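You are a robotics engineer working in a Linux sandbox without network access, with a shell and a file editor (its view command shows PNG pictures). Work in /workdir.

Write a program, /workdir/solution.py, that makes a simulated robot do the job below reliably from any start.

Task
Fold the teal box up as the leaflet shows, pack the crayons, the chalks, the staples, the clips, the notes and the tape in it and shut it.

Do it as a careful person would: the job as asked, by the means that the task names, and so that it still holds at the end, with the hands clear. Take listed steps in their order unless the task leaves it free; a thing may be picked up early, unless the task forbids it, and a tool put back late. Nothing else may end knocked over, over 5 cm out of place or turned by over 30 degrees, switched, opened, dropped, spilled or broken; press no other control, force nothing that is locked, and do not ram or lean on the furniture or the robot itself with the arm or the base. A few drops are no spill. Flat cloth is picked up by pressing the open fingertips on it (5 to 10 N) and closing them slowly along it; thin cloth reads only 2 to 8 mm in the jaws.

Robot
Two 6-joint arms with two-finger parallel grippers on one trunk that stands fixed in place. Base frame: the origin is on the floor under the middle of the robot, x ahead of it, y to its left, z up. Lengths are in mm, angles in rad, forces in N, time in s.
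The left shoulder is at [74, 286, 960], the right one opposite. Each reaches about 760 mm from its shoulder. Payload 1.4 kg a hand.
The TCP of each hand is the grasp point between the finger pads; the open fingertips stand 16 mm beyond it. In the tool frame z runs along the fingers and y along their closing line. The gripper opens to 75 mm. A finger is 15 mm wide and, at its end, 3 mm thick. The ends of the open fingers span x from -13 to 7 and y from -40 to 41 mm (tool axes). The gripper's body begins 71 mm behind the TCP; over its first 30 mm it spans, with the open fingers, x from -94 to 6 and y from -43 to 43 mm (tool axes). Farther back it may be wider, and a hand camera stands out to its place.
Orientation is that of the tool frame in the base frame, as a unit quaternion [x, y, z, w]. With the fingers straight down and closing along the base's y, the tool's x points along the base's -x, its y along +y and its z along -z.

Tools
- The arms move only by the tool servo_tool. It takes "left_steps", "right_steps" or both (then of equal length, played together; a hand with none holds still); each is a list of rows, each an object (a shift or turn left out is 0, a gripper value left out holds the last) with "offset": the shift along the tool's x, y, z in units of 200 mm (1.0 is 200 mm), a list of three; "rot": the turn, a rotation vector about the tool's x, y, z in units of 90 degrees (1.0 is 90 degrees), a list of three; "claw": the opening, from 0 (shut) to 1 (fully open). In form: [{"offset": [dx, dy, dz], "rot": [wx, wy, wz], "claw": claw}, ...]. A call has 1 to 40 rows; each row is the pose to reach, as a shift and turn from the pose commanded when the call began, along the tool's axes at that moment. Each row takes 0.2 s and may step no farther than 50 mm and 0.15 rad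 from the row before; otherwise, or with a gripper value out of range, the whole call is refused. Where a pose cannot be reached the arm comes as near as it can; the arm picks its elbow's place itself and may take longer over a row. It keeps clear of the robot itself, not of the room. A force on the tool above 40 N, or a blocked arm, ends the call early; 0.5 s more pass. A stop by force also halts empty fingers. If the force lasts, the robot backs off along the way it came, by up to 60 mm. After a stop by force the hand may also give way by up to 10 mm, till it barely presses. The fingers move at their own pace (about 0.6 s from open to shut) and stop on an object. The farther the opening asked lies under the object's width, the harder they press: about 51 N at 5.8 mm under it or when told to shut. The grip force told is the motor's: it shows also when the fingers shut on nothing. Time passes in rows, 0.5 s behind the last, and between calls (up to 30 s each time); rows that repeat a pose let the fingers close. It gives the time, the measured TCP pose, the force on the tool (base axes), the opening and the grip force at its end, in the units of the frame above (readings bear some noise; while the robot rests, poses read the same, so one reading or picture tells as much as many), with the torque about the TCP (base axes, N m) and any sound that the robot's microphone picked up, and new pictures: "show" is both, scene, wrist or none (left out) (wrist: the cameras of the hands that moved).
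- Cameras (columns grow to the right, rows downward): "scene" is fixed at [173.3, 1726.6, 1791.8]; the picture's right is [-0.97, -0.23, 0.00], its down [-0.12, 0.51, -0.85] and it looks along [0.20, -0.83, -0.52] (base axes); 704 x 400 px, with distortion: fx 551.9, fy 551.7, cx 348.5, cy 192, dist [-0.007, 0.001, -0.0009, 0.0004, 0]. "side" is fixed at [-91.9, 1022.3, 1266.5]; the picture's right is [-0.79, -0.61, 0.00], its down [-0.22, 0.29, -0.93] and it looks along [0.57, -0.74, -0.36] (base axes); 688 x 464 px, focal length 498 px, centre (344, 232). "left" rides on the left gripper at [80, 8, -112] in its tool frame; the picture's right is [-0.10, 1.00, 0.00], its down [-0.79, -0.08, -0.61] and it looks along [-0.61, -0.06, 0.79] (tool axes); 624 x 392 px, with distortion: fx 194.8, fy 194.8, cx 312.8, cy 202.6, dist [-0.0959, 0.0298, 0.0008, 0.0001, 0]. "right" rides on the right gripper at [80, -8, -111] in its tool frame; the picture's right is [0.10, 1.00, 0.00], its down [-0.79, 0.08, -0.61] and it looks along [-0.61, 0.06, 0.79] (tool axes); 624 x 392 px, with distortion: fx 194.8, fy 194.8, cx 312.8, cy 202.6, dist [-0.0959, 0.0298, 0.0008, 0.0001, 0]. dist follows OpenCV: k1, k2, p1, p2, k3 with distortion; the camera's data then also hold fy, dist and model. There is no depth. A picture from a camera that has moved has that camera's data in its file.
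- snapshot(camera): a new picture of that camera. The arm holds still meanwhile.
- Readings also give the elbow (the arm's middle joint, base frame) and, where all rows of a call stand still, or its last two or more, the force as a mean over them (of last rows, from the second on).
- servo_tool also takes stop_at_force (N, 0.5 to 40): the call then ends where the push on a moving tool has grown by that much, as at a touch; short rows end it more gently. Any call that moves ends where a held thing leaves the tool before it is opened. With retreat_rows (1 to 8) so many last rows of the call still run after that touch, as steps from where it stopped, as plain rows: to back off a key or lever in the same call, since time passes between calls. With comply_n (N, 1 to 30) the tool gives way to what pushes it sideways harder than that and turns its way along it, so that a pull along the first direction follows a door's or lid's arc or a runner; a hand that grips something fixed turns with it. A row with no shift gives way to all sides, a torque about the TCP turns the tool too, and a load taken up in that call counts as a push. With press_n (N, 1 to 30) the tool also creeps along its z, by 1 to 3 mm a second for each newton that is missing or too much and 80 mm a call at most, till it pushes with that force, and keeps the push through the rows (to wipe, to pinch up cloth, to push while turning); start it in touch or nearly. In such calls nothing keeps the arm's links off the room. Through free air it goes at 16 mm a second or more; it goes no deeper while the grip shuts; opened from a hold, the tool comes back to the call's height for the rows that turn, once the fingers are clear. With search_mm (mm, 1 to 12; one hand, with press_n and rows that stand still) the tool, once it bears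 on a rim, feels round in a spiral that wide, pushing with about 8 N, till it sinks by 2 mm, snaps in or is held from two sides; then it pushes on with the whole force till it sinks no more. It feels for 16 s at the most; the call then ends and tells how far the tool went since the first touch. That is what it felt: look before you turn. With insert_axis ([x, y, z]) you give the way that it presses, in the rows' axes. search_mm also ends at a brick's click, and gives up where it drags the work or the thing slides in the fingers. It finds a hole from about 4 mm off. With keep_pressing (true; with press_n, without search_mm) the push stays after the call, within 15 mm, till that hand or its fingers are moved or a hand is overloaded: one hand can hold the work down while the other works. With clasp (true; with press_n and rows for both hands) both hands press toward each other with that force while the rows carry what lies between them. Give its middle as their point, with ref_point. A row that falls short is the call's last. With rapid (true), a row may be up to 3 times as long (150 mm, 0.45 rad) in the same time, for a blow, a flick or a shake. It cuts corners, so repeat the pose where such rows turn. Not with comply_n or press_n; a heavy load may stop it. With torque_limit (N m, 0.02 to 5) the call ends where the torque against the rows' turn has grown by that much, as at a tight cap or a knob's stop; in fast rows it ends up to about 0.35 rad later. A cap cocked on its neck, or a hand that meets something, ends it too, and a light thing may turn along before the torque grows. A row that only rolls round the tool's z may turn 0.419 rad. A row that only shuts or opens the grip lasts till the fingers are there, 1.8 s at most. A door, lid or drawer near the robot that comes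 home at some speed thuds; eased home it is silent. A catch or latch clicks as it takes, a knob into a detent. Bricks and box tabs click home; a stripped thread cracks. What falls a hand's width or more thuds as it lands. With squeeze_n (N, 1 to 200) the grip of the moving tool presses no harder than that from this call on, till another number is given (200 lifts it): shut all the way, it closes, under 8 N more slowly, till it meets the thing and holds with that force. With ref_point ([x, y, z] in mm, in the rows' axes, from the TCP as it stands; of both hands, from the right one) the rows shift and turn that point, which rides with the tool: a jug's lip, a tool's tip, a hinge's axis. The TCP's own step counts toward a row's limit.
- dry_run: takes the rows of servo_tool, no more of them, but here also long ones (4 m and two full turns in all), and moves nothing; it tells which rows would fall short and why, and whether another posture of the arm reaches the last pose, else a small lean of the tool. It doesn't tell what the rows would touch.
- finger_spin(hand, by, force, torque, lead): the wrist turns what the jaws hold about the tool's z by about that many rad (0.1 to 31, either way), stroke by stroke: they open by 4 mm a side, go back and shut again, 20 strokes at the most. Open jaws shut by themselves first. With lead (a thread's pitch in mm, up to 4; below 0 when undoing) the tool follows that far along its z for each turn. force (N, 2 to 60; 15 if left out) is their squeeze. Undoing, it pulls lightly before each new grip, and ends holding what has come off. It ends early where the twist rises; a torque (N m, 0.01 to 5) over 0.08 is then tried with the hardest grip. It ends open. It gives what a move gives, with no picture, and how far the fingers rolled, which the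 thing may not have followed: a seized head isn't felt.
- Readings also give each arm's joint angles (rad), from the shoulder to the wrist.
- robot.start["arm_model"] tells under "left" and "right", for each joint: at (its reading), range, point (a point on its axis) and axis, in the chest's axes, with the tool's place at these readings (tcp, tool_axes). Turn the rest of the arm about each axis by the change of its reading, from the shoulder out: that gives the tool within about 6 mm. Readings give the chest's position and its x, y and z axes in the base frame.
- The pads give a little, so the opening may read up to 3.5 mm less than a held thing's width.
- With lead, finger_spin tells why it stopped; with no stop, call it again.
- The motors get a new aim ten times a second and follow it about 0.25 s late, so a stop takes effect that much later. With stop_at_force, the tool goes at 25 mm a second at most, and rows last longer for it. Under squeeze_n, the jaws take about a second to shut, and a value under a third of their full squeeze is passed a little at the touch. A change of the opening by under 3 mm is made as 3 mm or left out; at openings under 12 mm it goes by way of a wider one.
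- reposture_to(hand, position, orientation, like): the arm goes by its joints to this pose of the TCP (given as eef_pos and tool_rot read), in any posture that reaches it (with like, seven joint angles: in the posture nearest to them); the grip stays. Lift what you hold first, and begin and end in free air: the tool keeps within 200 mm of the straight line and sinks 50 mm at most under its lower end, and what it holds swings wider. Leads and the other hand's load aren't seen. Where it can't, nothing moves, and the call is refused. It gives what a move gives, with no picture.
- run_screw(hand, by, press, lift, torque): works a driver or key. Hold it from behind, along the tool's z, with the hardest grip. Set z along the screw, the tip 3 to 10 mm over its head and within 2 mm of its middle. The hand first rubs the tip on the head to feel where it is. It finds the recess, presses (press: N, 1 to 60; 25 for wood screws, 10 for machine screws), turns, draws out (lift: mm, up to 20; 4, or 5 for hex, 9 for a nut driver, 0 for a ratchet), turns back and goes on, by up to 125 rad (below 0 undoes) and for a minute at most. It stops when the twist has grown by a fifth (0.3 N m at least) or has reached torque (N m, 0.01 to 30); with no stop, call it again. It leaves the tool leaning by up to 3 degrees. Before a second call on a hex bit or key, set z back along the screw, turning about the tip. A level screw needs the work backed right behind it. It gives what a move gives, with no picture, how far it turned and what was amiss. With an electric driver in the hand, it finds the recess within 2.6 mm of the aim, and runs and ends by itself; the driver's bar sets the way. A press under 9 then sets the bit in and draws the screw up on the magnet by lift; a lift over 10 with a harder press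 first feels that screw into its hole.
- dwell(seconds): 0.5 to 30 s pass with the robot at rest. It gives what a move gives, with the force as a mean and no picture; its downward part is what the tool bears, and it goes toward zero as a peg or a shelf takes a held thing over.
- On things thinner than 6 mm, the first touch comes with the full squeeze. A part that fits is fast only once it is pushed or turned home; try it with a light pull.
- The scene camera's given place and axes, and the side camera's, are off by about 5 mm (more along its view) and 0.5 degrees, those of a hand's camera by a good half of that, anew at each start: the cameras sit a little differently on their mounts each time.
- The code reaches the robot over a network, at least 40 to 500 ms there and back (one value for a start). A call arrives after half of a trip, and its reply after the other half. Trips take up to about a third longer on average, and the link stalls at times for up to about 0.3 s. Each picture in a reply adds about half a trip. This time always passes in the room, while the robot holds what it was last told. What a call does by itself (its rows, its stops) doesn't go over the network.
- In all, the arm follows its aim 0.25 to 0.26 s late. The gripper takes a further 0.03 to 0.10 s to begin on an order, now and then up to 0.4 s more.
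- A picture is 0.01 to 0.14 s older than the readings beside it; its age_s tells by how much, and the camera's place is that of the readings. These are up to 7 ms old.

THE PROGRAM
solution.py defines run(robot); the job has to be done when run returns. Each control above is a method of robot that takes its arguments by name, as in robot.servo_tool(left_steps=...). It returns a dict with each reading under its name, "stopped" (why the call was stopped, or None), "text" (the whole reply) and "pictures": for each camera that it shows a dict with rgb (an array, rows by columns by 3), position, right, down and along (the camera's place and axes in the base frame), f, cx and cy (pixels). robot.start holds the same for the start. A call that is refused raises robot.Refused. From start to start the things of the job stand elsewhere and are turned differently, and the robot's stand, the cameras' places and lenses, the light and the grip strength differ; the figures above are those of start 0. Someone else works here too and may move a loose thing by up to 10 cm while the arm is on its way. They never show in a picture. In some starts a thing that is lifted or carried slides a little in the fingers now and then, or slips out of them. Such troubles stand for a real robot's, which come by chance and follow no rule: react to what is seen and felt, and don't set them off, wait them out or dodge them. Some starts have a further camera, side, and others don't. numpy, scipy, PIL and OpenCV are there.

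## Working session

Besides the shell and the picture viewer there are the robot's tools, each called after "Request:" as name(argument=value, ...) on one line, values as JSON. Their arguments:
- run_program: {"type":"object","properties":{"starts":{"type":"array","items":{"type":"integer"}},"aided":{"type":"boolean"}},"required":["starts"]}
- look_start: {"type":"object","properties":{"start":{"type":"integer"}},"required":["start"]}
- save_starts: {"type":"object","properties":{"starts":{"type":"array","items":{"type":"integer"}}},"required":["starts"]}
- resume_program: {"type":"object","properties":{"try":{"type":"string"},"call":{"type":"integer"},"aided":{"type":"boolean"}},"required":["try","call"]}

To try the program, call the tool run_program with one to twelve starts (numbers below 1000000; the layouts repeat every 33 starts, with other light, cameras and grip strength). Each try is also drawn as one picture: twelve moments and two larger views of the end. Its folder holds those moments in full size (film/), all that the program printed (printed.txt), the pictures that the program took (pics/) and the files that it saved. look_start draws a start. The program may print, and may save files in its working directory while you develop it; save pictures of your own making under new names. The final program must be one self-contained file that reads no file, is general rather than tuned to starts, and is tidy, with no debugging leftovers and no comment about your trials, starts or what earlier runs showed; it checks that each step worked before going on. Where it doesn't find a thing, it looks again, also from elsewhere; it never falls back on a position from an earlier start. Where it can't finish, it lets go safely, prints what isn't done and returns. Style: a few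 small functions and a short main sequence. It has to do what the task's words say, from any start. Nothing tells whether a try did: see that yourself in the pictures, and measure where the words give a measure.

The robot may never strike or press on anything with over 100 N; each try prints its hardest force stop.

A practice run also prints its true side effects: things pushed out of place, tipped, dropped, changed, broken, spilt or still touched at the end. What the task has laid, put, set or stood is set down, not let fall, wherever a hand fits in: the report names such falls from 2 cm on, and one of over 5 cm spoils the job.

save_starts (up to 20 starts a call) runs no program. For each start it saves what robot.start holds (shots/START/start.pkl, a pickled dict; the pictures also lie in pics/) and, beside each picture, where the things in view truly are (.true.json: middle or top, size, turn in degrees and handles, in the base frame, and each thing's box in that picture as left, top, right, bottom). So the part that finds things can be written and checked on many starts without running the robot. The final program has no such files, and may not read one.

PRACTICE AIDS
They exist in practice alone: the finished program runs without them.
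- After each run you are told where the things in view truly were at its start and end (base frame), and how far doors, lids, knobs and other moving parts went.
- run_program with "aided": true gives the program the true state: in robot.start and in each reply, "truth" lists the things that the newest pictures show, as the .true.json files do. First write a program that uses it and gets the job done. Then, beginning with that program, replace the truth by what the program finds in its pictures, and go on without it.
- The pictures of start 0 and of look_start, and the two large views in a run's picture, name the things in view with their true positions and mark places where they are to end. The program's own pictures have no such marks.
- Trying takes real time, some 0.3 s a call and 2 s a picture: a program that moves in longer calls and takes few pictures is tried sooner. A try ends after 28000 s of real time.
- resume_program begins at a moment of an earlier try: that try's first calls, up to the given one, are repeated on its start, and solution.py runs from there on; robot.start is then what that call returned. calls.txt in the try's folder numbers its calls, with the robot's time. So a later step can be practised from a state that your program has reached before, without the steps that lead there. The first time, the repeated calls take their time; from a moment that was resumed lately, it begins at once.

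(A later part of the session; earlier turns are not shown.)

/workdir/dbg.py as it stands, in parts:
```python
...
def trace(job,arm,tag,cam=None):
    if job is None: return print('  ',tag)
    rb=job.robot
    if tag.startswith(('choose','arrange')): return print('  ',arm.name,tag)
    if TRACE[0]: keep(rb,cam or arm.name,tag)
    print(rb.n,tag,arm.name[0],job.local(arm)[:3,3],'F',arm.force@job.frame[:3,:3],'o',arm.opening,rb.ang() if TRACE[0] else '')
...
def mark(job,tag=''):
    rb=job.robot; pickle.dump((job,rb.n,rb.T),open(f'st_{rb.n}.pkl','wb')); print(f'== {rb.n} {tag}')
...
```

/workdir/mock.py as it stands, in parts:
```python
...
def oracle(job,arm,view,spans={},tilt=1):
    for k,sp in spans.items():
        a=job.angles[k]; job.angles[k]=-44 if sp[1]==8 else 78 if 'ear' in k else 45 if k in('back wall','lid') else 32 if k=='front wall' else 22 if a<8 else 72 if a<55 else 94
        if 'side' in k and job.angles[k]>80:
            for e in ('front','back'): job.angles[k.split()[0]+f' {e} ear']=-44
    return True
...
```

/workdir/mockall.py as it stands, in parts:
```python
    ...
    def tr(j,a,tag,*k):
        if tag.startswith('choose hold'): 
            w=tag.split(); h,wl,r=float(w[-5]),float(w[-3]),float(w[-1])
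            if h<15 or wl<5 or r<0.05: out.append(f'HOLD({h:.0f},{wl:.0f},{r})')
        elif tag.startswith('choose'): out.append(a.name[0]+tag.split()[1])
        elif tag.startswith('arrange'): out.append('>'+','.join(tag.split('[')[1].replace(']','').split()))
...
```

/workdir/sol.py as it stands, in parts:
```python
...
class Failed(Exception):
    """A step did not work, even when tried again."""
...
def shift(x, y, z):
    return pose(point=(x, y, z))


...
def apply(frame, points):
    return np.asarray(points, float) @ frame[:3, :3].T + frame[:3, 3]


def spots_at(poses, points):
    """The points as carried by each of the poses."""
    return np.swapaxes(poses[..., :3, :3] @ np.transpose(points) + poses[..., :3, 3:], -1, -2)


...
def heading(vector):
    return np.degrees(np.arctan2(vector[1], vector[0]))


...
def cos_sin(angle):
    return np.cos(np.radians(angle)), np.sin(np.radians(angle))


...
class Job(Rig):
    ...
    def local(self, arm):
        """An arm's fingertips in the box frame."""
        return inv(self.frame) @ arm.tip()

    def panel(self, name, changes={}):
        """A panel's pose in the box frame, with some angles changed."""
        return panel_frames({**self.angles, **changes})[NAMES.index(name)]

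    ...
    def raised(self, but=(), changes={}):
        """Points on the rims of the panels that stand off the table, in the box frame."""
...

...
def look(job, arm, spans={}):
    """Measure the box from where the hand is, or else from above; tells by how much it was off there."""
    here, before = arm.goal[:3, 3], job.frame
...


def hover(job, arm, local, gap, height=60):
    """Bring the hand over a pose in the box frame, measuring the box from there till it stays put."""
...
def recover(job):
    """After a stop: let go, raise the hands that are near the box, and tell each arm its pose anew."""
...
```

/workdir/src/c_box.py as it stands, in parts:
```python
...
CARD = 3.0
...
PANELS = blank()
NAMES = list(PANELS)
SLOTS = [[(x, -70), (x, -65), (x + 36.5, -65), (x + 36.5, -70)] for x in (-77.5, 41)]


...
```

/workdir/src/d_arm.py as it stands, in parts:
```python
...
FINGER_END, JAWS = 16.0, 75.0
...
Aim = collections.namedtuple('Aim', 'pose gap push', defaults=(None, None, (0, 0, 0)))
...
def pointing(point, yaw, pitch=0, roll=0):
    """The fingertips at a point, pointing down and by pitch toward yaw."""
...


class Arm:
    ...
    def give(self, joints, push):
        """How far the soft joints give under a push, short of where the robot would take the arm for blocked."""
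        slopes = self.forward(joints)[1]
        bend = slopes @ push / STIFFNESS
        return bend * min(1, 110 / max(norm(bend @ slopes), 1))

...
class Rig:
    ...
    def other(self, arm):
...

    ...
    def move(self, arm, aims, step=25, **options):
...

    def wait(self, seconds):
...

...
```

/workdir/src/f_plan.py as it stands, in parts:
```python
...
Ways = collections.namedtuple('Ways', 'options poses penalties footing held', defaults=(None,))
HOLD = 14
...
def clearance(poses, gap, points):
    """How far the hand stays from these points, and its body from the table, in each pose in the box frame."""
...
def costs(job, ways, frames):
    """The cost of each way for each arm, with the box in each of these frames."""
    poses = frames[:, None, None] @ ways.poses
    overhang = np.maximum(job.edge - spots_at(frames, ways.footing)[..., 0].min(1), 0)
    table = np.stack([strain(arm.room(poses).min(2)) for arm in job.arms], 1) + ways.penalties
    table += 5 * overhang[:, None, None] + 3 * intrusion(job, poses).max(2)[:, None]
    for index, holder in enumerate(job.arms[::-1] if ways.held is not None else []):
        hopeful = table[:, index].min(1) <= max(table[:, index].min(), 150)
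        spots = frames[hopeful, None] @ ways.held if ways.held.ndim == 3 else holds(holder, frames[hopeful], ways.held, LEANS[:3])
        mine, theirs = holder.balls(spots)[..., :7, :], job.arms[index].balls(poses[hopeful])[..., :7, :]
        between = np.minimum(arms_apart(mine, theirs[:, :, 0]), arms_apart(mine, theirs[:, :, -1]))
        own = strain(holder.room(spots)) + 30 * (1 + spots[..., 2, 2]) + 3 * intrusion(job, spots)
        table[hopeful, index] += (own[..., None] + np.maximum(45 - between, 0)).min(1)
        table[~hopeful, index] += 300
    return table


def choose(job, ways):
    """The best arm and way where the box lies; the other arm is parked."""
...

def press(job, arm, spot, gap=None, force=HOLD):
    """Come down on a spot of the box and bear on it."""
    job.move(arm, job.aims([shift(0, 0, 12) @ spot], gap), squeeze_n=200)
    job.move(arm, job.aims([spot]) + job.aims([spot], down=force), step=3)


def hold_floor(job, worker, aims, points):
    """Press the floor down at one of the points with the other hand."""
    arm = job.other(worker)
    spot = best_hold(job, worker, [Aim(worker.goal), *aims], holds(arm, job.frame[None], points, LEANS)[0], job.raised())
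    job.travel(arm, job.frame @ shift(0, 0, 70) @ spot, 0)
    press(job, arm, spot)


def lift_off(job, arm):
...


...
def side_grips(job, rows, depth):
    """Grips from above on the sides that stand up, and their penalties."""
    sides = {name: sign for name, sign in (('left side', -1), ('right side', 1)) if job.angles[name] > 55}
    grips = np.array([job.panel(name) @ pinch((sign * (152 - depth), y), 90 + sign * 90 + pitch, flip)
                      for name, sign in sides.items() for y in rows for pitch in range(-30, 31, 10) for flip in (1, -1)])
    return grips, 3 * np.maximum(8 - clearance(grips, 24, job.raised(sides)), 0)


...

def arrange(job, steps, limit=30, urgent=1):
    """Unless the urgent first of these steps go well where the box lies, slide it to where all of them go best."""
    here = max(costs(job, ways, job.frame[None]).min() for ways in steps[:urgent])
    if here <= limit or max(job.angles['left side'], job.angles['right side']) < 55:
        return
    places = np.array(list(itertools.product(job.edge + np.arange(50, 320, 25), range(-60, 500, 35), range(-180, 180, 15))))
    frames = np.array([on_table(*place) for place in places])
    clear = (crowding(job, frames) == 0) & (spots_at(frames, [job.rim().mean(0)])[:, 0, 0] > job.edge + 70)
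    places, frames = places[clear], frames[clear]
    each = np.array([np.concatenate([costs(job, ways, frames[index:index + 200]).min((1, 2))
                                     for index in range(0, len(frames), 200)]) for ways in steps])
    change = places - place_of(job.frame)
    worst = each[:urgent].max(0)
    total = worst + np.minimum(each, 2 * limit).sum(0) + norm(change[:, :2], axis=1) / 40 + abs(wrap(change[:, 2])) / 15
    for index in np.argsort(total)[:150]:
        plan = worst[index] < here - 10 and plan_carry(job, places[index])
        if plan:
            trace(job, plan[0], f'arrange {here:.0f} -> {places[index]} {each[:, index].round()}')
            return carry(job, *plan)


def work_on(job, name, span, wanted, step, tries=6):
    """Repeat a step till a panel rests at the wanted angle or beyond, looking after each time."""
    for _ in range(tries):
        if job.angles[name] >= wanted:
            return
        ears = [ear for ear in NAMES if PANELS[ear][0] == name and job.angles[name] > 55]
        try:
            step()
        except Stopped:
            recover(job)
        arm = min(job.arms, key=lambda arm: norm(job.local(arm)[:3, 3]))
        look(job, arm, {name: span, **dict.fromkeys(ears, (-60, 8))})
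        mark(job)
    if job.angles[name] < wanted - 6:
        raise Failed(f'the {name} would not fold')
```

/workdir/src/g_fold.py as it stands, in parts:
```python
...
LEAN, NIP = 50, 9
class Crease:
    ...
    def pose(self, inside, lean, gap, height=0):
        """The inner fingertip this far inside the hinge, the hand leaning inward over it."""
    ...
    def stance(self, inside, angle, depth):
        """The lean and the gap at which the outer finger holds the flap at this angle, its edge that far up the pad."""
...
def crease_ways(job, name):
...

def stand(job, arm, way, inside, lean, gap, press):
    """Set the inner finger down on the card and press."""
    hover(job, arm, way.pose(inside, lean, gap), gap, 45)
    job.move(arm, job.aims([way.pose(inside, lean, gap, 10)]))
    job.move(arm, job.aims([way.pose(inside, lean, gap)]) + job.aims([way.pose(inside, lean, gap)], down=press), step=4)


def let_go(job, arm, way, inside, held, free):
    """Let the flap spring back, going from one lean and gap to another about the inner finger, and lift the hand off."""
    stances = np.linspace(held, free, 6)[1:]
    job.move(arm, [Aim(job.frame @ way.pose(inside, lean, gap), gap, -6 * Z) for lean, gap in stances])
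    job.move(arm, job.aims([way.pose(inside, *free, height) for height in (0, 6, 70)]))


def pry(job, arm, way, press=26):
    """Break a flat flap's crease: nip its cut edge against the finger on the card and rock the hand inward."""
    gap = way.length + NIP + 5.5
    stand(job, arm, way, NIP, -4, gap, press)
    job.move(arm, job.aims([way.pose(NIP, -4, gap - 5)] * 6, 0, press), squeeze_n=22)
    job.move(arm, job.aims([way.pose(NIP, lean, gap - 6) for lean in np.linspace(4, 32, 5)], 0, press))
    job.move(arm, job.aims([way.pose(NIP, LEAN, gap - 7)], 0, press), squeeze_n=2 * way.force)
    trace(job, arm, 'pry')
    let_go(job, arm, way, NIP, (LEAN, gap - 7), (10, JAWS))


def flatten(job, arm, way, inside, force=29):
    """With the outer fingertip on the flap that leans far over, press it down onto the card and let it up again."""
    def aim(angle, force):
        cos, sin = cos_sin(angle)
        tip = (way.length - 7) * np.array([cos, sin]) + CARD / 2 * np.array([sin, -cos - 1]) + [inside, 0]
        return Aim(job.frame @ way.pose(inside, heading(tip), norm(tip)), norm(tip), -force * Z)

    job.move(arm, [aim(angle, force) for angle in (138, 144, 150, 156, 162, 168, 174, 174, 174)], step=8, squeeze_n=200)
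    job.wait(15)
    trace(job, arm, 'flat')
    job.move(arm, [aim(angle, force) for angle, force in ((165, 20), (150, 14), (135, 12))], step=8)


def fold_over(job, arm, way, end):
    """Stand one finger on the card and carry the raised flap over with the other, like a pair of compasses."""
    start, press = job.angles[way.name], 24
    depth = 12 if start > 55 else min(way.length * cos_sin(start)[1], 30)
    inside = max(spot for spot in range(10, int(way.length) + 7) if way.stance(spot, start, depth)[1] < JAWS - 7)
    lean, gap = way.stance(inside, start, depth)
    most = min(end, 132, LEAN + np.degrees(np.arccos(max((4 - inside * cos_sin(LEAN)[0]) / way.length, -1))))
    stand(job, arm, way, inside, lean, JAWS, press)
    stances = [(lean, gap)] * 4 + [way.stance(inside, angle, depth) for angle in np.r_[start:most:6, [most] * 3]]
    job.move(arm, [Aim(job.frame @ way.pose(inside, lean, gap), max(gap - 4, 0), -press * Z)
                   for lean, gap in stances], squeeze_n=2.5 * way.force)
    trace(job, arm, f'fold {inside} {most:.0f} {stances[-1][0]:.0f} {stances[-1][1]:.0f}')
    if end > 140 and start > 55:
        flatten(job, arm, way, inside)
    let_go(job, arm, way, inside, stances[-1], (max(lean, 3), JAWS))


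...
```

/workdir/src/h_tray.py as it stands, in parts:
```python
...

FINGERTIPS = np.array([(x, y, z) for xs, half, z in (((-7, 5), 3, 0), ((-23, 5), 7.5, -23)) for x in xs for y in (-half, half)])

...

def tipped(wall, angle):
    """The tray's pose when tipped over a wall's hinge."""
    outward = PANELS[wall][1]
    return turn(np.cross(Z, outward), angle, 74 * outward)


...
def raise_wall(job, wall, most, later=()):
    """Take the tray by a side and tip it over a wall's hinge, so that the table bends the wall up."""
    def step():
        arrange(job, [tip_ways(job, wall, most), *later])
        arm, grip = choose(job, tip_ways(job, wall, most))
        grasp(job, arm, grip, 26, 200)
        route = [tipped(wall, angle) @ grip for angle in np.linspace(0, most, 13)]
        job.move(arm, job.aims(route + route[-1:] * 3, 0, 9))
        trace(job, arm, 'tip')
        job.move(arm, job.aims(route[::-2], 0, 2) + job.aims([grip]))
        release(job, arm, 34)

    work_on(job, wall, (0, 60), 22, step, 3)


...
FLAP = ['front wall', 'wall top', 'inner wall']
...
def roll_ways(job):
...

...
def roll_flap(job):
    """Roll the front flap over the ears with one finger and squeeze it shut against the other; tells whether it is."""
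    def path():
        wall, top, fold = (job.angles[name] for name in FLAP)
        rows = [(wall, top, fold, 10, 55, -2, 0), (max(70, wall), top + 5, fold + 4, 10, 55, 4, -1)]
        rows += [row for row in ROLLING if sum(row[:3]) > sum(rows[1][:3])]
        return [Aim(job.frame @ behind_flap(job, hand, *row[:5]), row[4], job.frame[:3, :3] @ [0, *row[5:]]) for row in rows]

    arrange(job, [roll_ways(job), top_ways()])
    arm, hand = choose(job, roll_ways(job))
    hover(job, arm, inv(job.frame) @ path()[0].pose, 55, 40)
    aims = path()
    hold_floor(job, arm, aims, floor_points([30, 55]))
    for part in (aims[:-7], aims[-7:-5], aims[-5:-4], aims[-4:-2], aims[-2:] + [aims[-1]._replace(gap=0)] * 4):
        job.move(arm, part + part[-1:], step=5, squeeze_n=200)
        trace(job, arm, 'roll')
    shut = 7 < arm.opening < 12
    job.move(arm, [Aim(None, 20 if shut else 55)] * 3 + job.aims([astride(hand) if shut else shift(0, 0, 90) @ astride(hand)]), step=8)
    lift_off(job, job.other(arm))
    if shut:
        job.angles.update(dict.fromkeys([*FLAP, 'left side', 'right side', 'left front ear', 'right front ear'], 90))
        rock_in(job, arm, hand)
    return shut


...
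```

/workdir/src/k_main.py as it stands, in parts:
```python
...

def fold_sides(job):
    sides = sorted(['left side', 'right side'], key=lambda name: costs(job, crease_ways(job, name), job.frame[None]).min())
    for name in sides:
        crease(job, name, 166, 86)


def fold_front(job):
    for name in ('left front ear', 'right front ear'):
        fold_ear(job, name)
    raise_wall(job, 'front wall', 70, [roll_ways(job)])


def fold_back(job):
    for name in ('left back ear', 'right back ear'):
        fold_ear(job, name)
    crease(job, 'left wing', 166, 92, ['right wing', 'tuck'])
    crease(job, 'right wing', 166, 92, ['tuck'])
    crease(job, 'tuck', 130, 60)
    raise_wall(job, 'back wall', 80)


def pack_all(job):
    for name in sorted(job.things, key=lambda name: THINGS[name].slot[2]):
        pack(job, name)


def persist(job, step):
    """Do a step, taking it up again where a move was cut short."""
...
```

View /workdir/runs/084_start2/film.png

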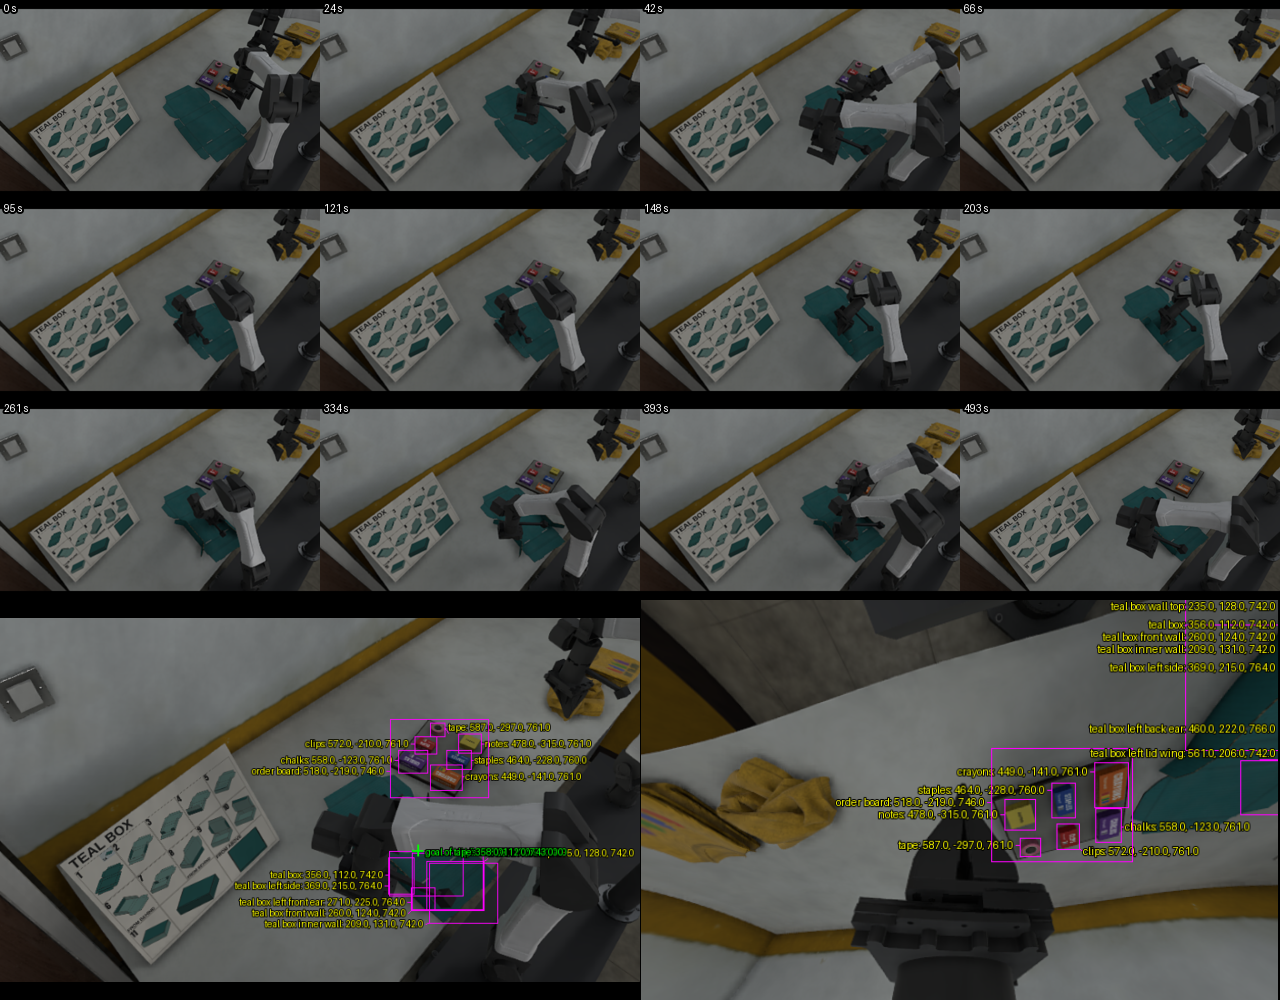

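```bash
cd /workdir; cat > ed.py <<'EOF'
def sub(f,a,b,n=1):
    f='/workdir/src/'+f; s=open(f).read(); assert s.count(a)>=1,(f,a); assert n==0 or s.count(a)==1,('many',a); open(f,'w').write(s.replace(a,b))
def swap(f,start,end,new):
    f='/workdir/src/'+f; s=open(f).read(); a=s.index(start); b=s.index(end,a+1) if end else len(s); open(f,'w').write(s[:a]+new+s[b:])
EOF
python3 - <<'EOF'
from ed import *
sub('d_arm.py','min(1, 110 / max','min(1, 101 / max')
swap('f_plan.py','def press(','def hold_floor','''def press(job, arm, spot, gap=None, force=HOLD):
    """Come down gently on a spot of the box and bear on it."""
    job.move(arm, job.aims([shift(0, 0, 13) @ spot], gap), squeeze_n=200)
    job.move(arm, job.aims([shift(0, 0, -3) @ spot] * 2) + job.aims([spot], down=force), step=1.7)


''')
sub('f_plan.py','''    table += 5 * overhang''','''    reach = np.stack([norm(poses[..., :2, 3] - arm.shoulder[:2], axis=-1).max(2) for arm in job.arms], 1)
    table += np.maximum(reach - 450, 0) / 6 + 5 * overhang''')
swap('g_fold.py','def stand(','def let_go','''def stand(job, arm, way, inside, lean, gap, force):
    """Set the inner finger down on the card and press."""
    hover(job, arm, way.pose(inside, lean, gap), gap, 45)
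    press(job, arm, way.pose(inside, lean, gap), gap, force)


''')
sub('g_fold.py','def flatten(job, arm, way, inside, force=29):','def flatten(job, arm, way, inside, seconds, force=29):')
sub('g_fold.py','job.wait(15)','job.wait(seconds)')
swap('g_fold.py','def fold_over',None,'''def fold_over(job, arm, way, most, seconds=0, down=24):
    """Stand one finger on the card and carry the raised flap over with the other, like a pair of compasses."""
    start = job.angles[way.name]
    depth = 12 if start > 50 else min(way.length * cos_sin(start)[1], 30)
    inside = max(spot for spot in range(10, int(way.length) + 7) if way.stance(spot, start, depth)[1] < JAWS - 7)
    lean, gap = way.stance(inside, start, depth)
    most = min(most, LEAN + np.degrees(np.arccos(max((4 - inside * cos_sin(LEAN)[0]) / way.length, -1))))
    stand(job, arm, way, inside, lean, JAWS, down)
    stances = [(lean, gap)] * 4 + [way.stance(inside, angle, depth) for angle in np.r_[start:most:6, [most] * 3]]
    job.move(arm, [Aim(job.frame @ way.pose(inside, lean, gap), max(gap - 4, 0), -down * Z)
                   for lean, gap in stances], squeeze_n=2.5 * way.force)
    trace(job, arm, f'fold {inside} {most:.0f} {stances[-1][0]:.0f} {stances[-1][1]:.0f}')
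    if seconds:
        flatten(job, arm, way, inside, seconds)
    let_go(job, arm, way, inside, stances[-1], (max(lean, 3), JAWS))


def crease(job, name, wanted, later=(), tries=9):
    """Bend a flap of the flat card so far over that it comes to rest at the wanted angle."""
    def step():
        arrange(job, [crease_ways(job, flap) for flap in (name, *later)])
        arm, way = choose(job, crease_ways(job, name))
        trace(job, arm, f'choose way {way.flip} {way.pitch}')
        if job.angles[name] < 8:
            pry(job, arm, way)
        elif job.angles[name] <= 50:
            fold_over(job, arm, way, 117)
        else:
            fold_over(job, arm, way, 132 if wanted > 75 else 126, 0 if wanted < 75 else 3 if 'side' in name else 14)

    return work_on(job, name, (0, 108), wanted, step, tries)
''')
sub('g_fold.py','def pry(job, arm, way, press=26):','def pry(job, arm, way, down=26):')
s=open('src/g_fold.py').read(); a=s.index('def pry'); b=s.index('def flatten'); s=s[:a]+s[a:b].replace(', press)',', down)')+s[b:]; open('src/g_fold.py','w').write(s)
swap('f_plan.py','def work_on',None,'''def work_on(job, name, span, wanted, step, tries):
    """Repeat a step till a panel rests at the wanted angle or beyond, looking after each time; tells whether it does."""
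    for _ in range(tries):
        if job.angles[name] >= wanted:
            break
        ears = [ear for ear in NAMES if PANELS[ear][0] == name and job.angles[name] > 50]
        try:
            step()
        except Stopped:
            recover(job)
        arm = min(job.arms, key=lambda arm: norm(job.local(arm)[:3, 3]))
        look(job, arm, {name: span, **dict.fromkeys(ears, (-60, 8))})
        mark(job)
    return job.angles[name] >= wanted


def require(done, trouble):
    if not done:
        raise Failed(trouble)
''')
sub('f_plan.py','if job.angles[name] > 55}','if job.angles[name] > 50}')
sub('f_plan.py',"job.angles['right side']) < 55:","job.angles['right side']) <= 50:")
sub('f_plan.py','def arrange(job, steps, limit=30, urgent=1):','def arrange(job, steps, limit=14, urgent=1):')
swap('h_tray.py','FINGERTIPS =','def tipped','''FINGERTIPS = np.array([(x, y, z) for xs, half, z in (((-7, 5), 3, 0), ((-28, 5), 8.7, -30)) for x in xs for y in (-half, half)])


def floor_points(rows):
    return np.array([(x, y, CARD) for x in (-55, 0, 55) for y in rows])


def behind_ear(job, name, hand, angle):
    """The pose in which the shut fingertips, turned like this hand, touch the back of an ear at this angle."""
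    side, outward = PANELS[name][:2]
    ear = job.panel(name, {name: angle, side: 90})
    corners = FINGERTIPS @ hand[:3, :3].T
    middle = corners[:4].mean(0)
    depth = ((corners - middle) @ ear[:3, 2]).max()
    height = np.interp(angle, (0, 60), (9, 21))
    return shift(*apply(ear, (106.5 + height) * PANELS[side][1] + 113 * outward - depth * Z) - middle) @ hand


def ear_ways(job, name):
    """Hands for sweeping an ear.  They must touch it low down at first, or the side leans over and the ear jams."""
    ahead = job.panel(name, {name: 20, PANELS[name][0]: 90})[:3, 2]
    hands = np.array([pointing((0, 0, 0), heading(ahead) + yaw, pitch, roll)
                      for yaw, pitch in ((0, 8), (0, 18), (-50, 26), (50, 26)) for roll in range(0, 360, 30)])
    reaches = spots_at(hands, FINGERTIPS) @ ahead
    hands = hands[reaches[:, :4].max(1) > reaches[:, 4:].max(1) + 1]
    poses = np.array([[behind_ear(job, name, hand, angle) for angle in (-70, 40, 145)] for hand in hands])
    free = clearance(poses, 0, job.raised([name])).min(1)
    rows = -PANELS[name][1][1] * np.array([-10, 35])
    return Ways(hands, poses, 40 * (1 + hands[:, 2, 2]) + 2 * np.maximum(5 - free, 0), floor_points([-40, 40]), floor_points(rows))


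def fold_ear(job, name, later=()):
    """Sweep an ear in with the shut fingertips, while the other hand holds the floor."""
    def sweep(hand, end):
        start = job.angles[name]
        return [Aim(job.frame @ behind_ear(job, name, hand, angle), 0,
                    job.frame[:3, :3] @ job.panel(name, {name: angle})[:3, 2] * np.clip((angle - start) / 10, 0, 1.8))
                for angle in np.linspace(start - 24, end, 18)]

    def step():
        ways, end = ear_ways(job, name), next(ends)
        arrange(job, [ways, *later])
        arm, hand = choose(job, ways)
        hover(job, arm, inv(job.frame) @ sweep(hand, end)[0].pose, 0, 70)
        aims = sweep(hand, end)
        hold_floor(job, arm, aims, ways.held)
        job.move(arm, aims + aims[-1:] * 2, step=15)
        trace(job, arm, f'ear {hand[:3, 2].round(1)} {hand[:3, 0].round(1)}')
        back = [Aim(job.frame @ behind_ear(job, name, hand, angle)) for angle in range(130, 49, -20)]
        job.move(arm, back + [Aim(shift(0, 0, 70) @ back[-1].pose)])
        lift_off(job, job.other(arm))

    ends = iter((143, 150, 157, 160, 160))
    require(work_on(job, name, (-60, 104), 66, step, 5), f'the {name} would not fold')


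''')
sub('h_tray.py',"    work_on(job, wall, (0, 60), 22, step, 3)","    require(work_on(job, wall, (0, 60), 22, step, 4), f'the {wall} would not rise')")
swap('k_main.py','def fold_sides','def pack_all','''def fold_sides(job):
    """Raise the side that is easier to reach, as a handle for moving the box, and crease both till they stand."""
    for attempt in range(4):
        sides = sorted(SIDES, key=lambda name: costs(job, crease_ways(job, name), job.frame[None]).min())
        if any(job.angles[name] > 50 for name in SIDES) or crease(job, sides[attempt % 2], 51, tries=4):
            break
    for name in sorted(SIDES, key=job.angles.get, reverse=True):
        crease(job, name, 85, tries=8)
        require(job.angles[name] > 80, f'the {name} would not stand')


def fold_front(job):
    for name in ('left front ear', 'right front ear'):
        fold_ear(job, name)
    raise_wall(job, 'front wall', 70, [roll_ways(job)])


def fold_back(job):
    for name in ('left back ear', 'right back ear'):
        fold_ear(job, name)
    for name, wanted, later in (('left wing', 91, ['right wing', 'tuck']), ('right wing', 91, ['tuck']), ('tuck', 62, [])):
        crease(job, name, wanted, later)
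        require(job.angles[name] > wanted - 7, f'the {name} would not fold')
    raise_wall(job, 'back wall', 80)


''')
sub('c_box.py',"NAMES = list(PANELS)\n","NAMES = list(PANELS)\nSIDES = ['left side', 'right side']\n")
sub('f_plan.py',"max(job.angles['left side'], job.angles['right side']) <= 50","max(map(job.angles.get, SIDES)) <= 50")
sub('h_tray.py',"[*FLAP, 'left side', 'right side', 'left front ear'","[*FLAP, *SIDES, 'left front ear'")
EOF
python3 mk.py; sed -i "s/        elif tag.startswith('choose'): out/        elif tag.startswith('choose way'): pass\n        elif tag.startswith('choose'): out/" mockall.py; sed -i "s/72 if a<55 else 94/65 if a<50 else 94/" mock.py; (python3 mockall.py 0 4 9 > /tmp/a.txt &  python3 mockall.py 1 8 14 > /tmp/b.txt; wait); cat /tmp/a.txt /tmp/b.txt
```

```text
0 e232 [463. 122. -69.] | l26 l26 >457.,115.,-105. l0 l1 l1 l1 | l5 r9 l4 | >432.,255.,165. l7 l0 | >432.,80.,90. r3 l4 >507.,150.,45. l1 l1 l1 l0 l0 l0 l6 l6 >457.,290.,0. l29 | >357.,45.,-30. r0 r1 r4 r0 r1 r4 | l19 rows 3260
4 e204 [342. 160.  15.] | l0 l0 l0 >404.,185.,45. l0 l0 l0 | r14 >304.,185.,-30. r15 >329.,220.,-15. l-0 | >354.,150.,0. r25 l0 | >454.,115.,75. r9 l5 >504.,115.,45. l0 l0 l0 l0 l0 l0 l8 l8 >429.,290.,0. l30 | >354.,80.,0. r0 r5 l0 r0 r5 l1 | l19 rows 3485
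9 e348 [516. 316.  43.] | l33 l33 >473.,290.,75. l0 l0 l0 l0 | >423.,115.,-60. l8 r8 >423.,255.,0. l-0 | >448.,220.,150. l11 l0 | >423.,80.,-30. l2 >473.,115.,60. l5 >573.,185.,90. l0 l0 l0 l0 l0 l0 >523.,220.,30. l0 l0 >473.,290.,0. l29 | >423.,115.,0. r222 r19 r480 r190 r19 l6 | l19 rows 3586
1 e440 [431. 255. -61.] | l2 l2 l2 >490.,360.,-135. l20 l20 l20 | >515.,290.,-15. r381 >490.,290.,-45. r475 >515.,325.,0. l-0 | >590.,465.,0. l5607 HOLD(-16,-18,-0.04) >515.,465.,-15. l0 | >515.,220.,-30. l16 HOLD(65,-6,0.26) >565.,220.,90. l337 HOLD(55,3,0.03) >665.,255.,90. l0 l0 l0 l0 l0 l0 >540.,255.,15. l0 l0 >540.,255.,0. l31 | >515.,185.,0. l2 l3 l439 l4 l4 l24 | l25 rows 3706
8 e208 [283.  97. -91.] | l0 l0 l0 l0 l0 l0 | >408.,80.,-90. l2 r2 >383.,220.,165. l-0 | l7 l0 | >433.,80.,90. r3 l4 >508.,115.,45. l0 l0 l0 l0 l0 l0 l9 l9 >483.,45.,45. r35 | >358.,10.,-15. r0 r0 r2 r0 r0 r2 | l19 rows 3253
14 e244 [318. 139.  28.] | l0 l0 l0 >394.,150.,45. l0 l0 l0 | r9 >344.,115.,-30. r11 >369.,220.,-15. l-0 | >369.,80.,0. r17 l0 | >369.,45.,-45. l2 >319.,80.,-105. r3 >294.,290.,-120. l0 l0 l0 l0 l0 l0 l5 l5 >419.,395.,-165. l28 | >344.,10.,-15. r2 r6 r0 r2 r4 r0 | l19 rows 3450
```

Request:
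run_program(starts=[0,1,4,8,9], aided=true)

```text
start 0: the program ran to its end; ended at 935 s after 377 calls; force stops 3, the hardest at 43 N; side effects: none; picture: runs/085_start0/film.png
truly, at the start (base frame, mm): teal box middle [463.0, 122.0, 741.0], turned -69.0 degrees; crayons middle [338.0, -229.0, 761.0], turned 61.0 degrees; teal box inside top [465.0, 122.0, 743.0], turned -69.0 degrees; chalks middle [392.0, -133.0, 761.0], turned 61.0 degrees; staples middle [415.0, -272.0, 760.0], turned 61.0 degrees; clips middle [469.0, -176.0, 761.0], turned 61.0 degrees; notes middle [491.0, -315.0, 761.0], turned 61.0 degrees; tape middle [546.0, -219.0, 761.0], turned 61.0 degrees; teal box inner wall middle [325.0, 69.0, 741.0], turned to 0.0 degrees (shut 90.0, open 0.0); teal box wall top middle [349.0, 78.0, 741.0], turned to -0.0 degrees (shut 90.0, open 0.0); teal box front wall middle [373.0, 87.0, 741.0], turned to -0.0 degrees (shut 90.0, open 0.0); teal box right front ear middle [417.0, -34.0, 741.0], turned to -0.0 degrees (shut 90.0, open 0.0); teal box left front ear middle [325.0, 206.0, 741.0], turned to -0.0 degrees (shut 90.0, open 0.0); teal box right side middle [510.0, 1.0, 741.0], turned to 0.0 degrees (shut 90.0, open 0.0); teal box left side middle [417.0, 242.0, 741.0], turned to 0.0 degrees (shut 90.0, open 0.0); order board middle [442.0, -224.0, 746.0], turned 61.0 degrees
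truly, at the end (base frame, mm): teal box middle [352.0, 244.0, 742.0], turned 174.0 degrees; crayons middle [338.0, -229.0, 761.0], turned 61.0 degrees; teal box inside top [351.0, 242.0, 743.0], turned 174.0 degrees; chalks middle [392.0, -133.0, 761.0], turned 61.0 degrees; staples middle [415.0, -272.0, 760.0], turned 61.0 degrees; clips middle [469.0, -176.0, 761.0], turned 61.0 degrees; notes middle [491.0, -315.0, 761.0], turned 61.0 degrees; tape middle [546.0, -219.0, 761.0], turned 61.0 degrees; teal box inner wall middle [362.0, 345.0, 806.0], turned to 7.7 degrees (shut 90.0, open 0.0); teal box right front ear middle [278.0, 326.0, 767.0], turned to 81.9 degrees (shut 90.0, open 0.0); teal box wall top middle [362.0, 346.0, 780.0], turned to 34.5 degrees (shut 90.0, open 0.0); teal box front wall middle [360.0, 332.0, 759.0], turned to 51.5 degrees (shut 90.0, open 0.0); teal box right side middle [243.0, 255.0, 764.0], turned to 83.2 degrees (shut 90.0, open 0.0); teal box left front ear middle [440.0, 310.0, 767.0], turned to 82.2 degrees (shut 90.0, open 0.0); teal box right back ear middle [220.0, 165.0, 762.0], turned to -33.3 degrees (shut 90.0, open 0.0); order board middle [442.0, -224.0, 746.0], turned 61.0 degrees
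truly, parts that move: teal box inner wall turns from 90 (shut) to 0 (open) degrees: 0 at the start, 0 to 19.4 on the way, 7.7 at the end; teal box wall top turns from 90 (shut) to 0 (open) degrees: -0 at the start, -0.1 to 64.4 on the way, 34.5 at the end; teal box front wall turns from 90 (shut) to 0 (open) degrees: -0 at the start, -0 to 94.3 on the way, 51.5 at the end; teal box right front ear turns from 90 (shut) to 0 (open) degrees: -0 at the start, -54.1 to 147.9 on the way, 81.9 at the end; teal box left front ear turns from 90 (shut) to 0 (open) degrees: -0 at the start, -69.9 to 116.6 on the way, 82.2 at the end; teal box right side turns from 90 (shut) to 0 (open) degrees: 0 at the start, 0 to 155.8 on the way, 83.2 at the end; teal box left side turns from 90 (shut) to 0 (open) degrees: 0 at the start, 0 to 161 on the way, 83.5 at the end; teal box back wall turns from 90 (shut) to 0 (open) degrees: -0 at the start, -1.2 to 5.2 on the way, -0 at the end
get_beari:46 fold_side:226 fold_fron:321 1045s stops 5 BAD 22
#### 374 recover

start 1: the program ran to its end; ended at 462 s after 198 calls; force stops 3, the hardest at 51 N; side effects: none; picture: runs/085_start1/film.png
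truly, at the start (base frame, mm): teal box middle [431.0, 255.0, 741.0], turned -61.0 degrees; crayons middle [422.0, -102.0, 761.0], turned 99.0 degrees; teal box inside top [432.0, 256.0, 743.0], turned -61.0 degrees; chalks middle [406.0, 7.0, 761.0], turned 99.0 degrees; staples middle [509.0, -88.0, 760.0], turned 99.0 degrees; clips middle [493.0, 20.0, 761.0], turned 99.0 degrees; notes middle [596.0, -75.0, 761.0], turned 99.0 degrees; tape middle [580.0, 34.0, 761.0], turned 99.0 degrees; yellow t-shirt middle [402.0, -696.0, 766.0], its own corners (two of the hem, then the upper outer ends) [[420.0, -704.0, 741.0], [386.0, -645.0, 741.0], [364.0, -609.0, 745.0], [468.0, -769.0, 741.0]], the middle of its top edge [402.0, -581.0, 741.0], 24% lying open; teal box inner wall middle [302.0, 183.0, 741.0], turned to 0.0 degrees (shut 90.0, open 0.0); teal box wall top middle [324.0, 195.0, 741.0], turned to -0.0 degrees (shut 90.0, open 0.0); teal box front wall middle [347.0, 208.0, 741.0], turned to -0.0 degrees (shut 90.0, open 0.0); teal box right front ear middle [408.0, 94.0, 741.0], turned to -0.0 degrees (shut 90.0, open 0.0); teal box left front ear middle [281.0, 319.0, 741.0], turned to -0.0 degrees (shut 90.0, open 0.0); teal box right side middle [494.0, 143.0, 741.0], turned to 0.0 degrees (shut 90.0, open 0.0); teal box left side middle [367.0, 368.0, 741.0], turned to 0.0 degrees (shut 90.0, open 0.0)
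truly, at the end (base frame, mm): teal box middle [444.0, 253.0, 741.0], turned -59.0 degrees; crayons middle [422.0, -102.0, 761.0], turned 99.0 degrees; teal box inside top [446.0, 254.0, 743.0], turned -59.0 degrees; chalks middle [406.0, 7.0, 761.0], turned 99.0 degrees; staples middle [509.0, -88.0, 760.0], turned 99.0 degrees; clips middle [493.0, 20.0, 761.0], turned 99.0 degrees; notes middle [596.0, -75.0, 761.0], turned 99.0 degrees; tape middle [580.0, 34.0, 761.0], turned 99.0 degrees; teal box left front ear middle [301.0, 299.0, 763.0], turned to -8.4 degrees (shut 90.0, open 0.0); teal box left side middle [387.0, 347.0, 764.0], turned to 81.7 degrees (shut 90.0, open 0.0); teal box left back ear middle [467.0, 400.0, 763.0], turned to -8.6 degrees (shut 90.0, open 0.0); teal box front wall middle [362.0, 203.0, 742.0], turned to 0.6 degrees (shut 90.0, open 0.0); teal box wall top middle [339.0, 189.0, 742.0], turned to -0.1 degrees (shut 90.0, open 0.0); teal box inner wall middle [318.0, 176.0, 742.0], turned to -0.1 degrees (shut 90.0, open 0.0); teal box back wall middle [527.0, 303.0, 741.0], turned to -0.0 degrees (shut 90.0, open 0.0); teal box left lid wing middle [546.0, 454.0, 742.0], turned to 0.1 degrees (shut 90.0, open 0.0)
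truly, parts that move: teal box inner wall turns from 90 (shut) to 0 (open) degrees: 0 at the start, -0.1 to 0 on the way, -0.1 at the end; teal box wall top turns from 90 (shut) to 0 (open) degrees: -0 at the start, -0.1 to -0 on the way, -0.1 at the end; teal box front wall turns from 90 (shut) to 0 (open) degrees: -0 at the start, -0 to 0.9 on the way, 0.6 at the end; teal box right front ear turns from 90 (shut) to 0 (open) degrees: -0 at the start, -77.1 to 0.1 on the way, -34.6 at the end; teal box left front ear turns from 90 (shut) to 0 (open) degrees: -0 at the start, -9.8 to 0.3 on the way, -8.4 at the end; teal box right side turns from 90 (shut) to 0 (open) degrees: 0 at the start, 0 to 162.2 on the way, 81.8 at the end; teal box left side turns from 90 (shut) to 0 (open) degrees: 0 at the start, 0 to 137.7 on the way, 81.7 at the end; teal box back wall turns from 90 (shut) to 0 (open) degrees: -0 at the start, -0.5 to 0.1 on the way, -0 at the end
get_beari:46 fold_side:161 463s stops 4 BAD 9
#### 194 recover

start 4: the program ran to its end; ended at 165 s after 85 calls; force stops 0; side effects: none; picture: runs/085_start4/film.png
truly, at the start (base frame, mm): teal box middle [342.0, 160.0, 741.0], turned 15.0 degrees; crayons middle [503.0, -194.0, 761.0], turned -133.0 degrees; teal box inside top [341.0, 162.0, 743.0], turned 15.0 degrees; chalks middle [428.0, -274.0, 761.0], turned -133.0 degrees; staples middle [439.0, -134.0, 760.0], turned -133.0 degrees; clips middle [364.0, -214.0, 761.0], turned -133.0 degrees; notes middle [375.0, -74.0, 761.0], turned -133.0 degrees; tape middle [300.0, -154.0, 761.0], turned -133.0 degrees; teal box front wall middle [366.0, 67.0, 741.0], turned to -0.0 degrees (shut 90.0, open 0.0); teal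 box wall top middle [373.0, 42.0, 741.0], turned to -0.0 degrees (shut 90.0, open 0.0); teal box left side middle [217.0, 128.0, 741.0], turned to 0.0 degrees (shut 90.0, open 0.0); teal box left front ear middle [242.0, 32.0, 741.0], turned to -0.0 degrees (shut 90.0, open 0.0); teal box inner wall middle [379.0, 17.0, 741.0], turned to -0.0 degrees (shut 90.0, open 0.0); teal box back wall middle [317.0, 254.0, 741.0], turned to -0.0 degrees (shut 90.0, open 0.0); teal box left back ear middle [193.0, 221.0, 741.0], turned to 0.0 degrees (shut 90.0, open 0.0); teal box right side middle [467.0, 193.0, 741.0], turned to 0.0 degrees (shut 90.0, open 0.0)
truly, at the end (base frame, mm): teal box middle [297.0, 238.0, 741.0], turned 20.0 degrees; crayons middle [503.0, -194.0, 761.0], turned -133.0 degrees; teal box inside top [296.0, 240.0, 743.0], turned 20.0 degrees; chalks middle [428.0, -274.0, 761.0], turned -133.0 degrees; staples middle [439.0, -134.0, 760.0], turned -133.0 degrees; clips middle [364.0, -214.0, 761.0], turned -133.0 degrees; notes middle [375.0, -74.0, 761.0], turned -133.0 degrees; tape middle [300.0, -154.0, 761.0], turned -133.0 degrees; teal box right back ear middle [370.0, 366.0, 763.0], turned to 0.2 degrees (shut 90.0, open 0.0); teal box back wall middle [264.0, 329.0, 742.0], turned to 0.1 degrees (shut 90.0, open 0.0); teal box right side middle [402.0, 275.0, 763.0], turned to 75.7 degrees (shut 90.0, open 0.0); teal box lid middle [234.0, 416.0, 742.0], turned to -0.1 degrees (shut 90.0, open 0.0); teal box right lid wing middle [345.0, 458.0, 742.0], turned to 0.2 degrees (shut 90.0, open 0.0); teal box left back ear middle [143.0, 286.0, 742.0], turned to 0.4 degrees (shut 90.0, open 0.0); teal box right front ear middle [435.0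, 182.0, 763.0], turned to 0.3 degrees (shut 90.0, open 0.0); teal box lid flap middle [205.0, 498.0, 742.0], turned to 0.0 degrees (shut 90.0, open 0.0)
truly, parts that move: teal box front wall turns from 90 (shut) to 0 (open) degrees: -0 at the start, -0 to 0.4 on the way, 0.2 at the end; teal box wall top turns from 90 (shut) to 0 (open) degrees: -0 at the start, -0 to -0 on the way, -0 at the end; teal box left side turns from 90 (shut) to 0 (open) degrees: 0 at the start, 0 to 0.2 on the way, 0.2 at the end; teal box left front ear turns from 90 (shut) to 0 (open) degrees: -0 at the start, -0 to -0 on the way, -0 at the end; teal box inner wall turns from 90 (shut) to 0 (open) degrees: -0 at the start, -0 to -0 on the way, -0 at the end; teal box back wall turns from 90 (shut) to 0 (open) degrees: -0 at the start, -0 to 0.1 on the way, 0.1 at the end; teal box left back ear turns from 90 (shut) to 0 (open) degrees: 0 at the start, 0 to 0.4 on the way, 0.4 at the end; teal box right side turns from 90 (shut) to 0 (open) degrees: 0 at the start, 0 to 139 on the way, 75.7 at the end
get_beari:46 159s stops 0 BAD 1
Refused: it found no way there; nothing moved

start 8: the program ran to its end; ended at 592 s after 223 calls; force stops 1, the hardest at 45 N; side effects: none; picture: runs/085_start8/film.png
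truly, at the start (base frame, mm): teal box middle [283.0, 97.0, 741.0], turned -91.0 degrees; crayons middle [351.0, -266.0, 761.0], turned 90.0 degrees; teal box inside top [284.0, 97.0, 743.0], turned -91.0 degrees; chalks middle [351.0, -156.0, 761.0], turned 90.0 degrees; staples middle [439.0, -266.0, 760.0], turned 90.0 degrees; clips middle [439.0, -156.0, 761.0], turned 90.0 degrees; notes middle [527.0, -265.0, 761.0], turned 90.0 degrees; tape middle [527.0, -155.0, 761.0], turned 90.0 degrees; teal box right side middle [281.0, -32.0, 741.0], turned to 0.0 degrees (shut 90.0, open 0.0); teal box front wall middle [186.0, 99.0, 741.0], turned to -0.0 degrees (shut 90.0, open 0.0); teal box right front ear middle [182.0, -30.0, 741.0], turned to -0.0 degrees (shut 90.0, open 0.0); order board middle [439.0, -211.0, 746.0], turned 90.0 degrees; teal box back wall middle [379.0, 96.0, 741.0], turned to -0.0 degrees (shut 90.0, open 0.0); teal box right back ear middle [377.0, -33.0, 741.0], turned to 0.0 degrees (shut 90.0, open 0.0); teal box wall top middle [160.0, 99.0, 741.0], turned to -0.0 degrees (shut 90.0, open 0.0); teal box inner wall middle [135.0, 99.0, 741.0], turned to -0.0 degrees (shut 90.0, open 0.0)
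truly, at the end (base frame, mm): teal box middle [299.0, 102.0, 741.0], turned -90.0 degrees; crayons middle [351.0, -266.0, 761.0], turned 90.0 degrees; teal box inside top [301.0, 102.0, 743.0], turned -90.0 degrees; chalks middle [351.0, -156.0, 761.0], turned 90.0 degrees; staples middle [439.0, -266.0, 760.0], turned 90.0 degrees; clips middle [439.0, -156.0, 761.0], turned 90.0 degrees; notes middle [527.0, -265.0, 761.0], turned 90.0 degrees; tape middle [527.0, -155.0, 761.0], turned 90.0 degrees; teal box left front ear middle [206.0, 224.0, 765.0], turned to -33.8 degrees (shut 90.0, open 0.0); teal box left side middle [300.0, 208.0, 764.0], turned to 92.1 degrees (shut 90.0, open 0.0); teal box left back ear middle [392.0, 221.0, 764.0], turned to -34.0 degrees (shut 90.0, open 0.0); order board middle [439.0, -211.0, 746.0], turned 90.0 degrees; teal box left lid wing middle [491.0, 220.0, 742.0], turned to 0.0 degrees (shut 90.0, open 0.0); leaflet middle [608.0, 462.0, 873.0], turned -89.0 degrees; teal box front wall middle [202.0, 103.0, 742.0], turned to 0.4 degrees (shut 90.0, open 0.0); teal box wall top middle [177.0, 103.0, 742.0], turned to 0.1 degrees (shut 90.0, open 0.0)
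truly, parts that move: teal box right side turns from 90 (shut) to 0 (open) degrees: 0 at the start, 0 to 156.1 on the way, 92.5 at the end; teal box front wall turns from 90 (shut) to 0 (open) degrees: -0 at the start, -0 to 0.9 on the way, 0.4 at the end; teal box right front ear turns from 90 (shut) to 0 (open) degrees: -0 at the start, -55.1 to -0 on the way, -33.8 at the end; teal box back wall turns from 90 (shut) to 0 (open) degrees: -0 at the start, -0 to 0.2 on the way, 0 at the end; teal box right back ear turns from 90 (shut) to 0 (open) degrees: 0 at the start, -55.5 to 0.2 on the way, -33.9 at the end; teal box wall top turns from 90 (shut) to 0 (open) degrees: -0 at the start, -0.1 to 0.2 on the way, 0.1 at the end; teal box inner wall turns from 90 (shut) to 0 (open) degrees: -0 at the start, -0 to 0.1 on the way, 0.1 at the end; teal box lid turns from 90 (shut) to 0 (open) degrees: -0 at the start, -0.1 to -0 on the way, -0 at the end
get_beari:46 563s stops 2 BAD 12
  ! 223 ['hardest press of base, trunk or arm so far: 44 N']

start 9: the program ran to its end; ended at 1010 s after 355 calls; force stops 1, the hardest at 48 N; side effects: none; picture: runs/085_start9/film.png
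truly, at the start (base frame, mm): teal box middle [516.0, 316.0, 741.0], turned 43.0 degrees; crayons middle [716.0, -165.0, 761.0], turned -170.0 degrees; teal box inside top [515.0, 317.0, 743.0], turned 43.0 degrees; chalks middle [607.0, -184.0, 761.0], turned -170.0 degrees; staples middle [701.0, -79.0, 760.0], turned -170.0 degrees; clips middle [592.0, -97.0, 761.0], turned -170.0 degrees; notes middle [686.0, 8.0, 761.0], turned -170.0 degrees; tape middle [577.0, -11.0, 761.0], turned -170.0 degrees; teal box left side middle [422.0, 227.0, 741.0], turned to 0.0 degrees (shut 90.0, open 0.0); teal box left back ear middle [356.0, 297.0, 741.0], turned to 0.0 degrees (shut 90.0, open 0.0); teal box left front ear middle [490.0, 155.0, 741.0], turned to -0.0 degrees (shut 90.0, open 0.0); teal box left lid wing middle [298.0, 373.0, 741.0], turned to 0.0 degrees (shut 90.0, open 0.0); teal box back wall middle [450.0, 386.0, 741.0], turned to -0.0 degrees (shut 90.0, open 0.0); teal box front wall middle [583.0, 246.0, 741.0], turned to -0.0 degrees (shut 90.0, open 0.0); teal box lid middle [387.0, 453.0, 741.0], turned to -0.0 degrees (shut 90.0, open 0.0); teal box wall top middle [600.0, 227.0, 741.0], turned to -0.0 degrees (shut 90.0, open 0.0)
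truly, at the end (base frame, mm): teal box middle [487.0, 329.0, 741.0], turned 71.0 degrees; crayons middle [716.0, -165.0, 761.0], turned -170.0 degrees; teal box inside top [486.0, 329.0, 743.0], turned 71.0 degrees; chalks middle [607.0, -184.0, 761.0], turned -170.0 degrees; staples middle [701.0, -79.0, 760.0], turned -170.0 degrees; clips middle [592.0, -97.0, 761.0], turned -170.0 degrees; notes middle [686.0, 8.0, 761.0], turned -170.0 degrees; tape middle [577.0, -11.0, 761.0], turned -170.0 degrees; teal box lid middle [310.0, 391.0, 741.0], turned to -0.2 degrees (shut 90.0, open 0.0); teal box lid flap middle [227.0, 420.0, 741.0], turned to -0.0 degrees (shut 90.0, open 0.0); teal box left lid wing middle [268.0, 280.0, 741.0], turned to -0.0 degrees (shut 90.0, open 0.0); teal box back wall middle [396.0, 361.0, 742.0], turned to 0.1 degrees (shut 90.0, open 0.0); teal box left back ear middle [361.0, 243.0, 763.0], turned to -36.7 degrees (shut 90.0, open 0.0); teal box right lid wing middle [346.0, 504.0, 742.0], turned to 1.3 degrees (shut 90.0, open 0.0); teal box right back ear middle [436.0, 473.0, 760.0], turned to 0.9 degrees (shut 90.0, open 0.0); teal box left side middle [452.0, 227.0, 764.0], turned to 87.5 degrees (shut 90.0, open 0.0)
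truly, parts that move: teal box left side turns from 90 (shut) to 0 (open) degrees: 0 at the start, 0 to 159.7 on the way, 87.5 at the end; teal box left back ear turns from 90 (shut) to 0 (open) degrees: 0 at the start, -71.7 to 0.3 on the way, -36.7 at the end; teal box left front ear turns from 90 (shut) to 0 (open) degrees: -0 at the start, -71.7 to -0 on the way, -36.4 at the end; teal box left lid wing turns from 90 (shut) to 0 (open) degrees: 0 at the start, 0 to 0 on the way, -0 at the end; teal box back wall turns from 90 (shut) to 0 (open) degrees: -0 at the start, -0.5 to 0.4 on the way, 0.1 at the end; teal box front wall turns from 90 (shut) to 0 (open) degrees: -0 at the start, -0 to 0.4 on the way, 0.2 at the end; teal box lid turns from 90 (shut) to 0 (open) degrees: -0 at the start, -0.4 to 0.7 on the way, -0.2 at the end; teal box wall top turns from 90 (shut) to 0 (open) degrees: -0 at the start, -0 to 0.5 on the way, 0.4 at the end
get_beari:72 fold_side:182 1129s stops 2 BAD 41
#### 350 recover
```

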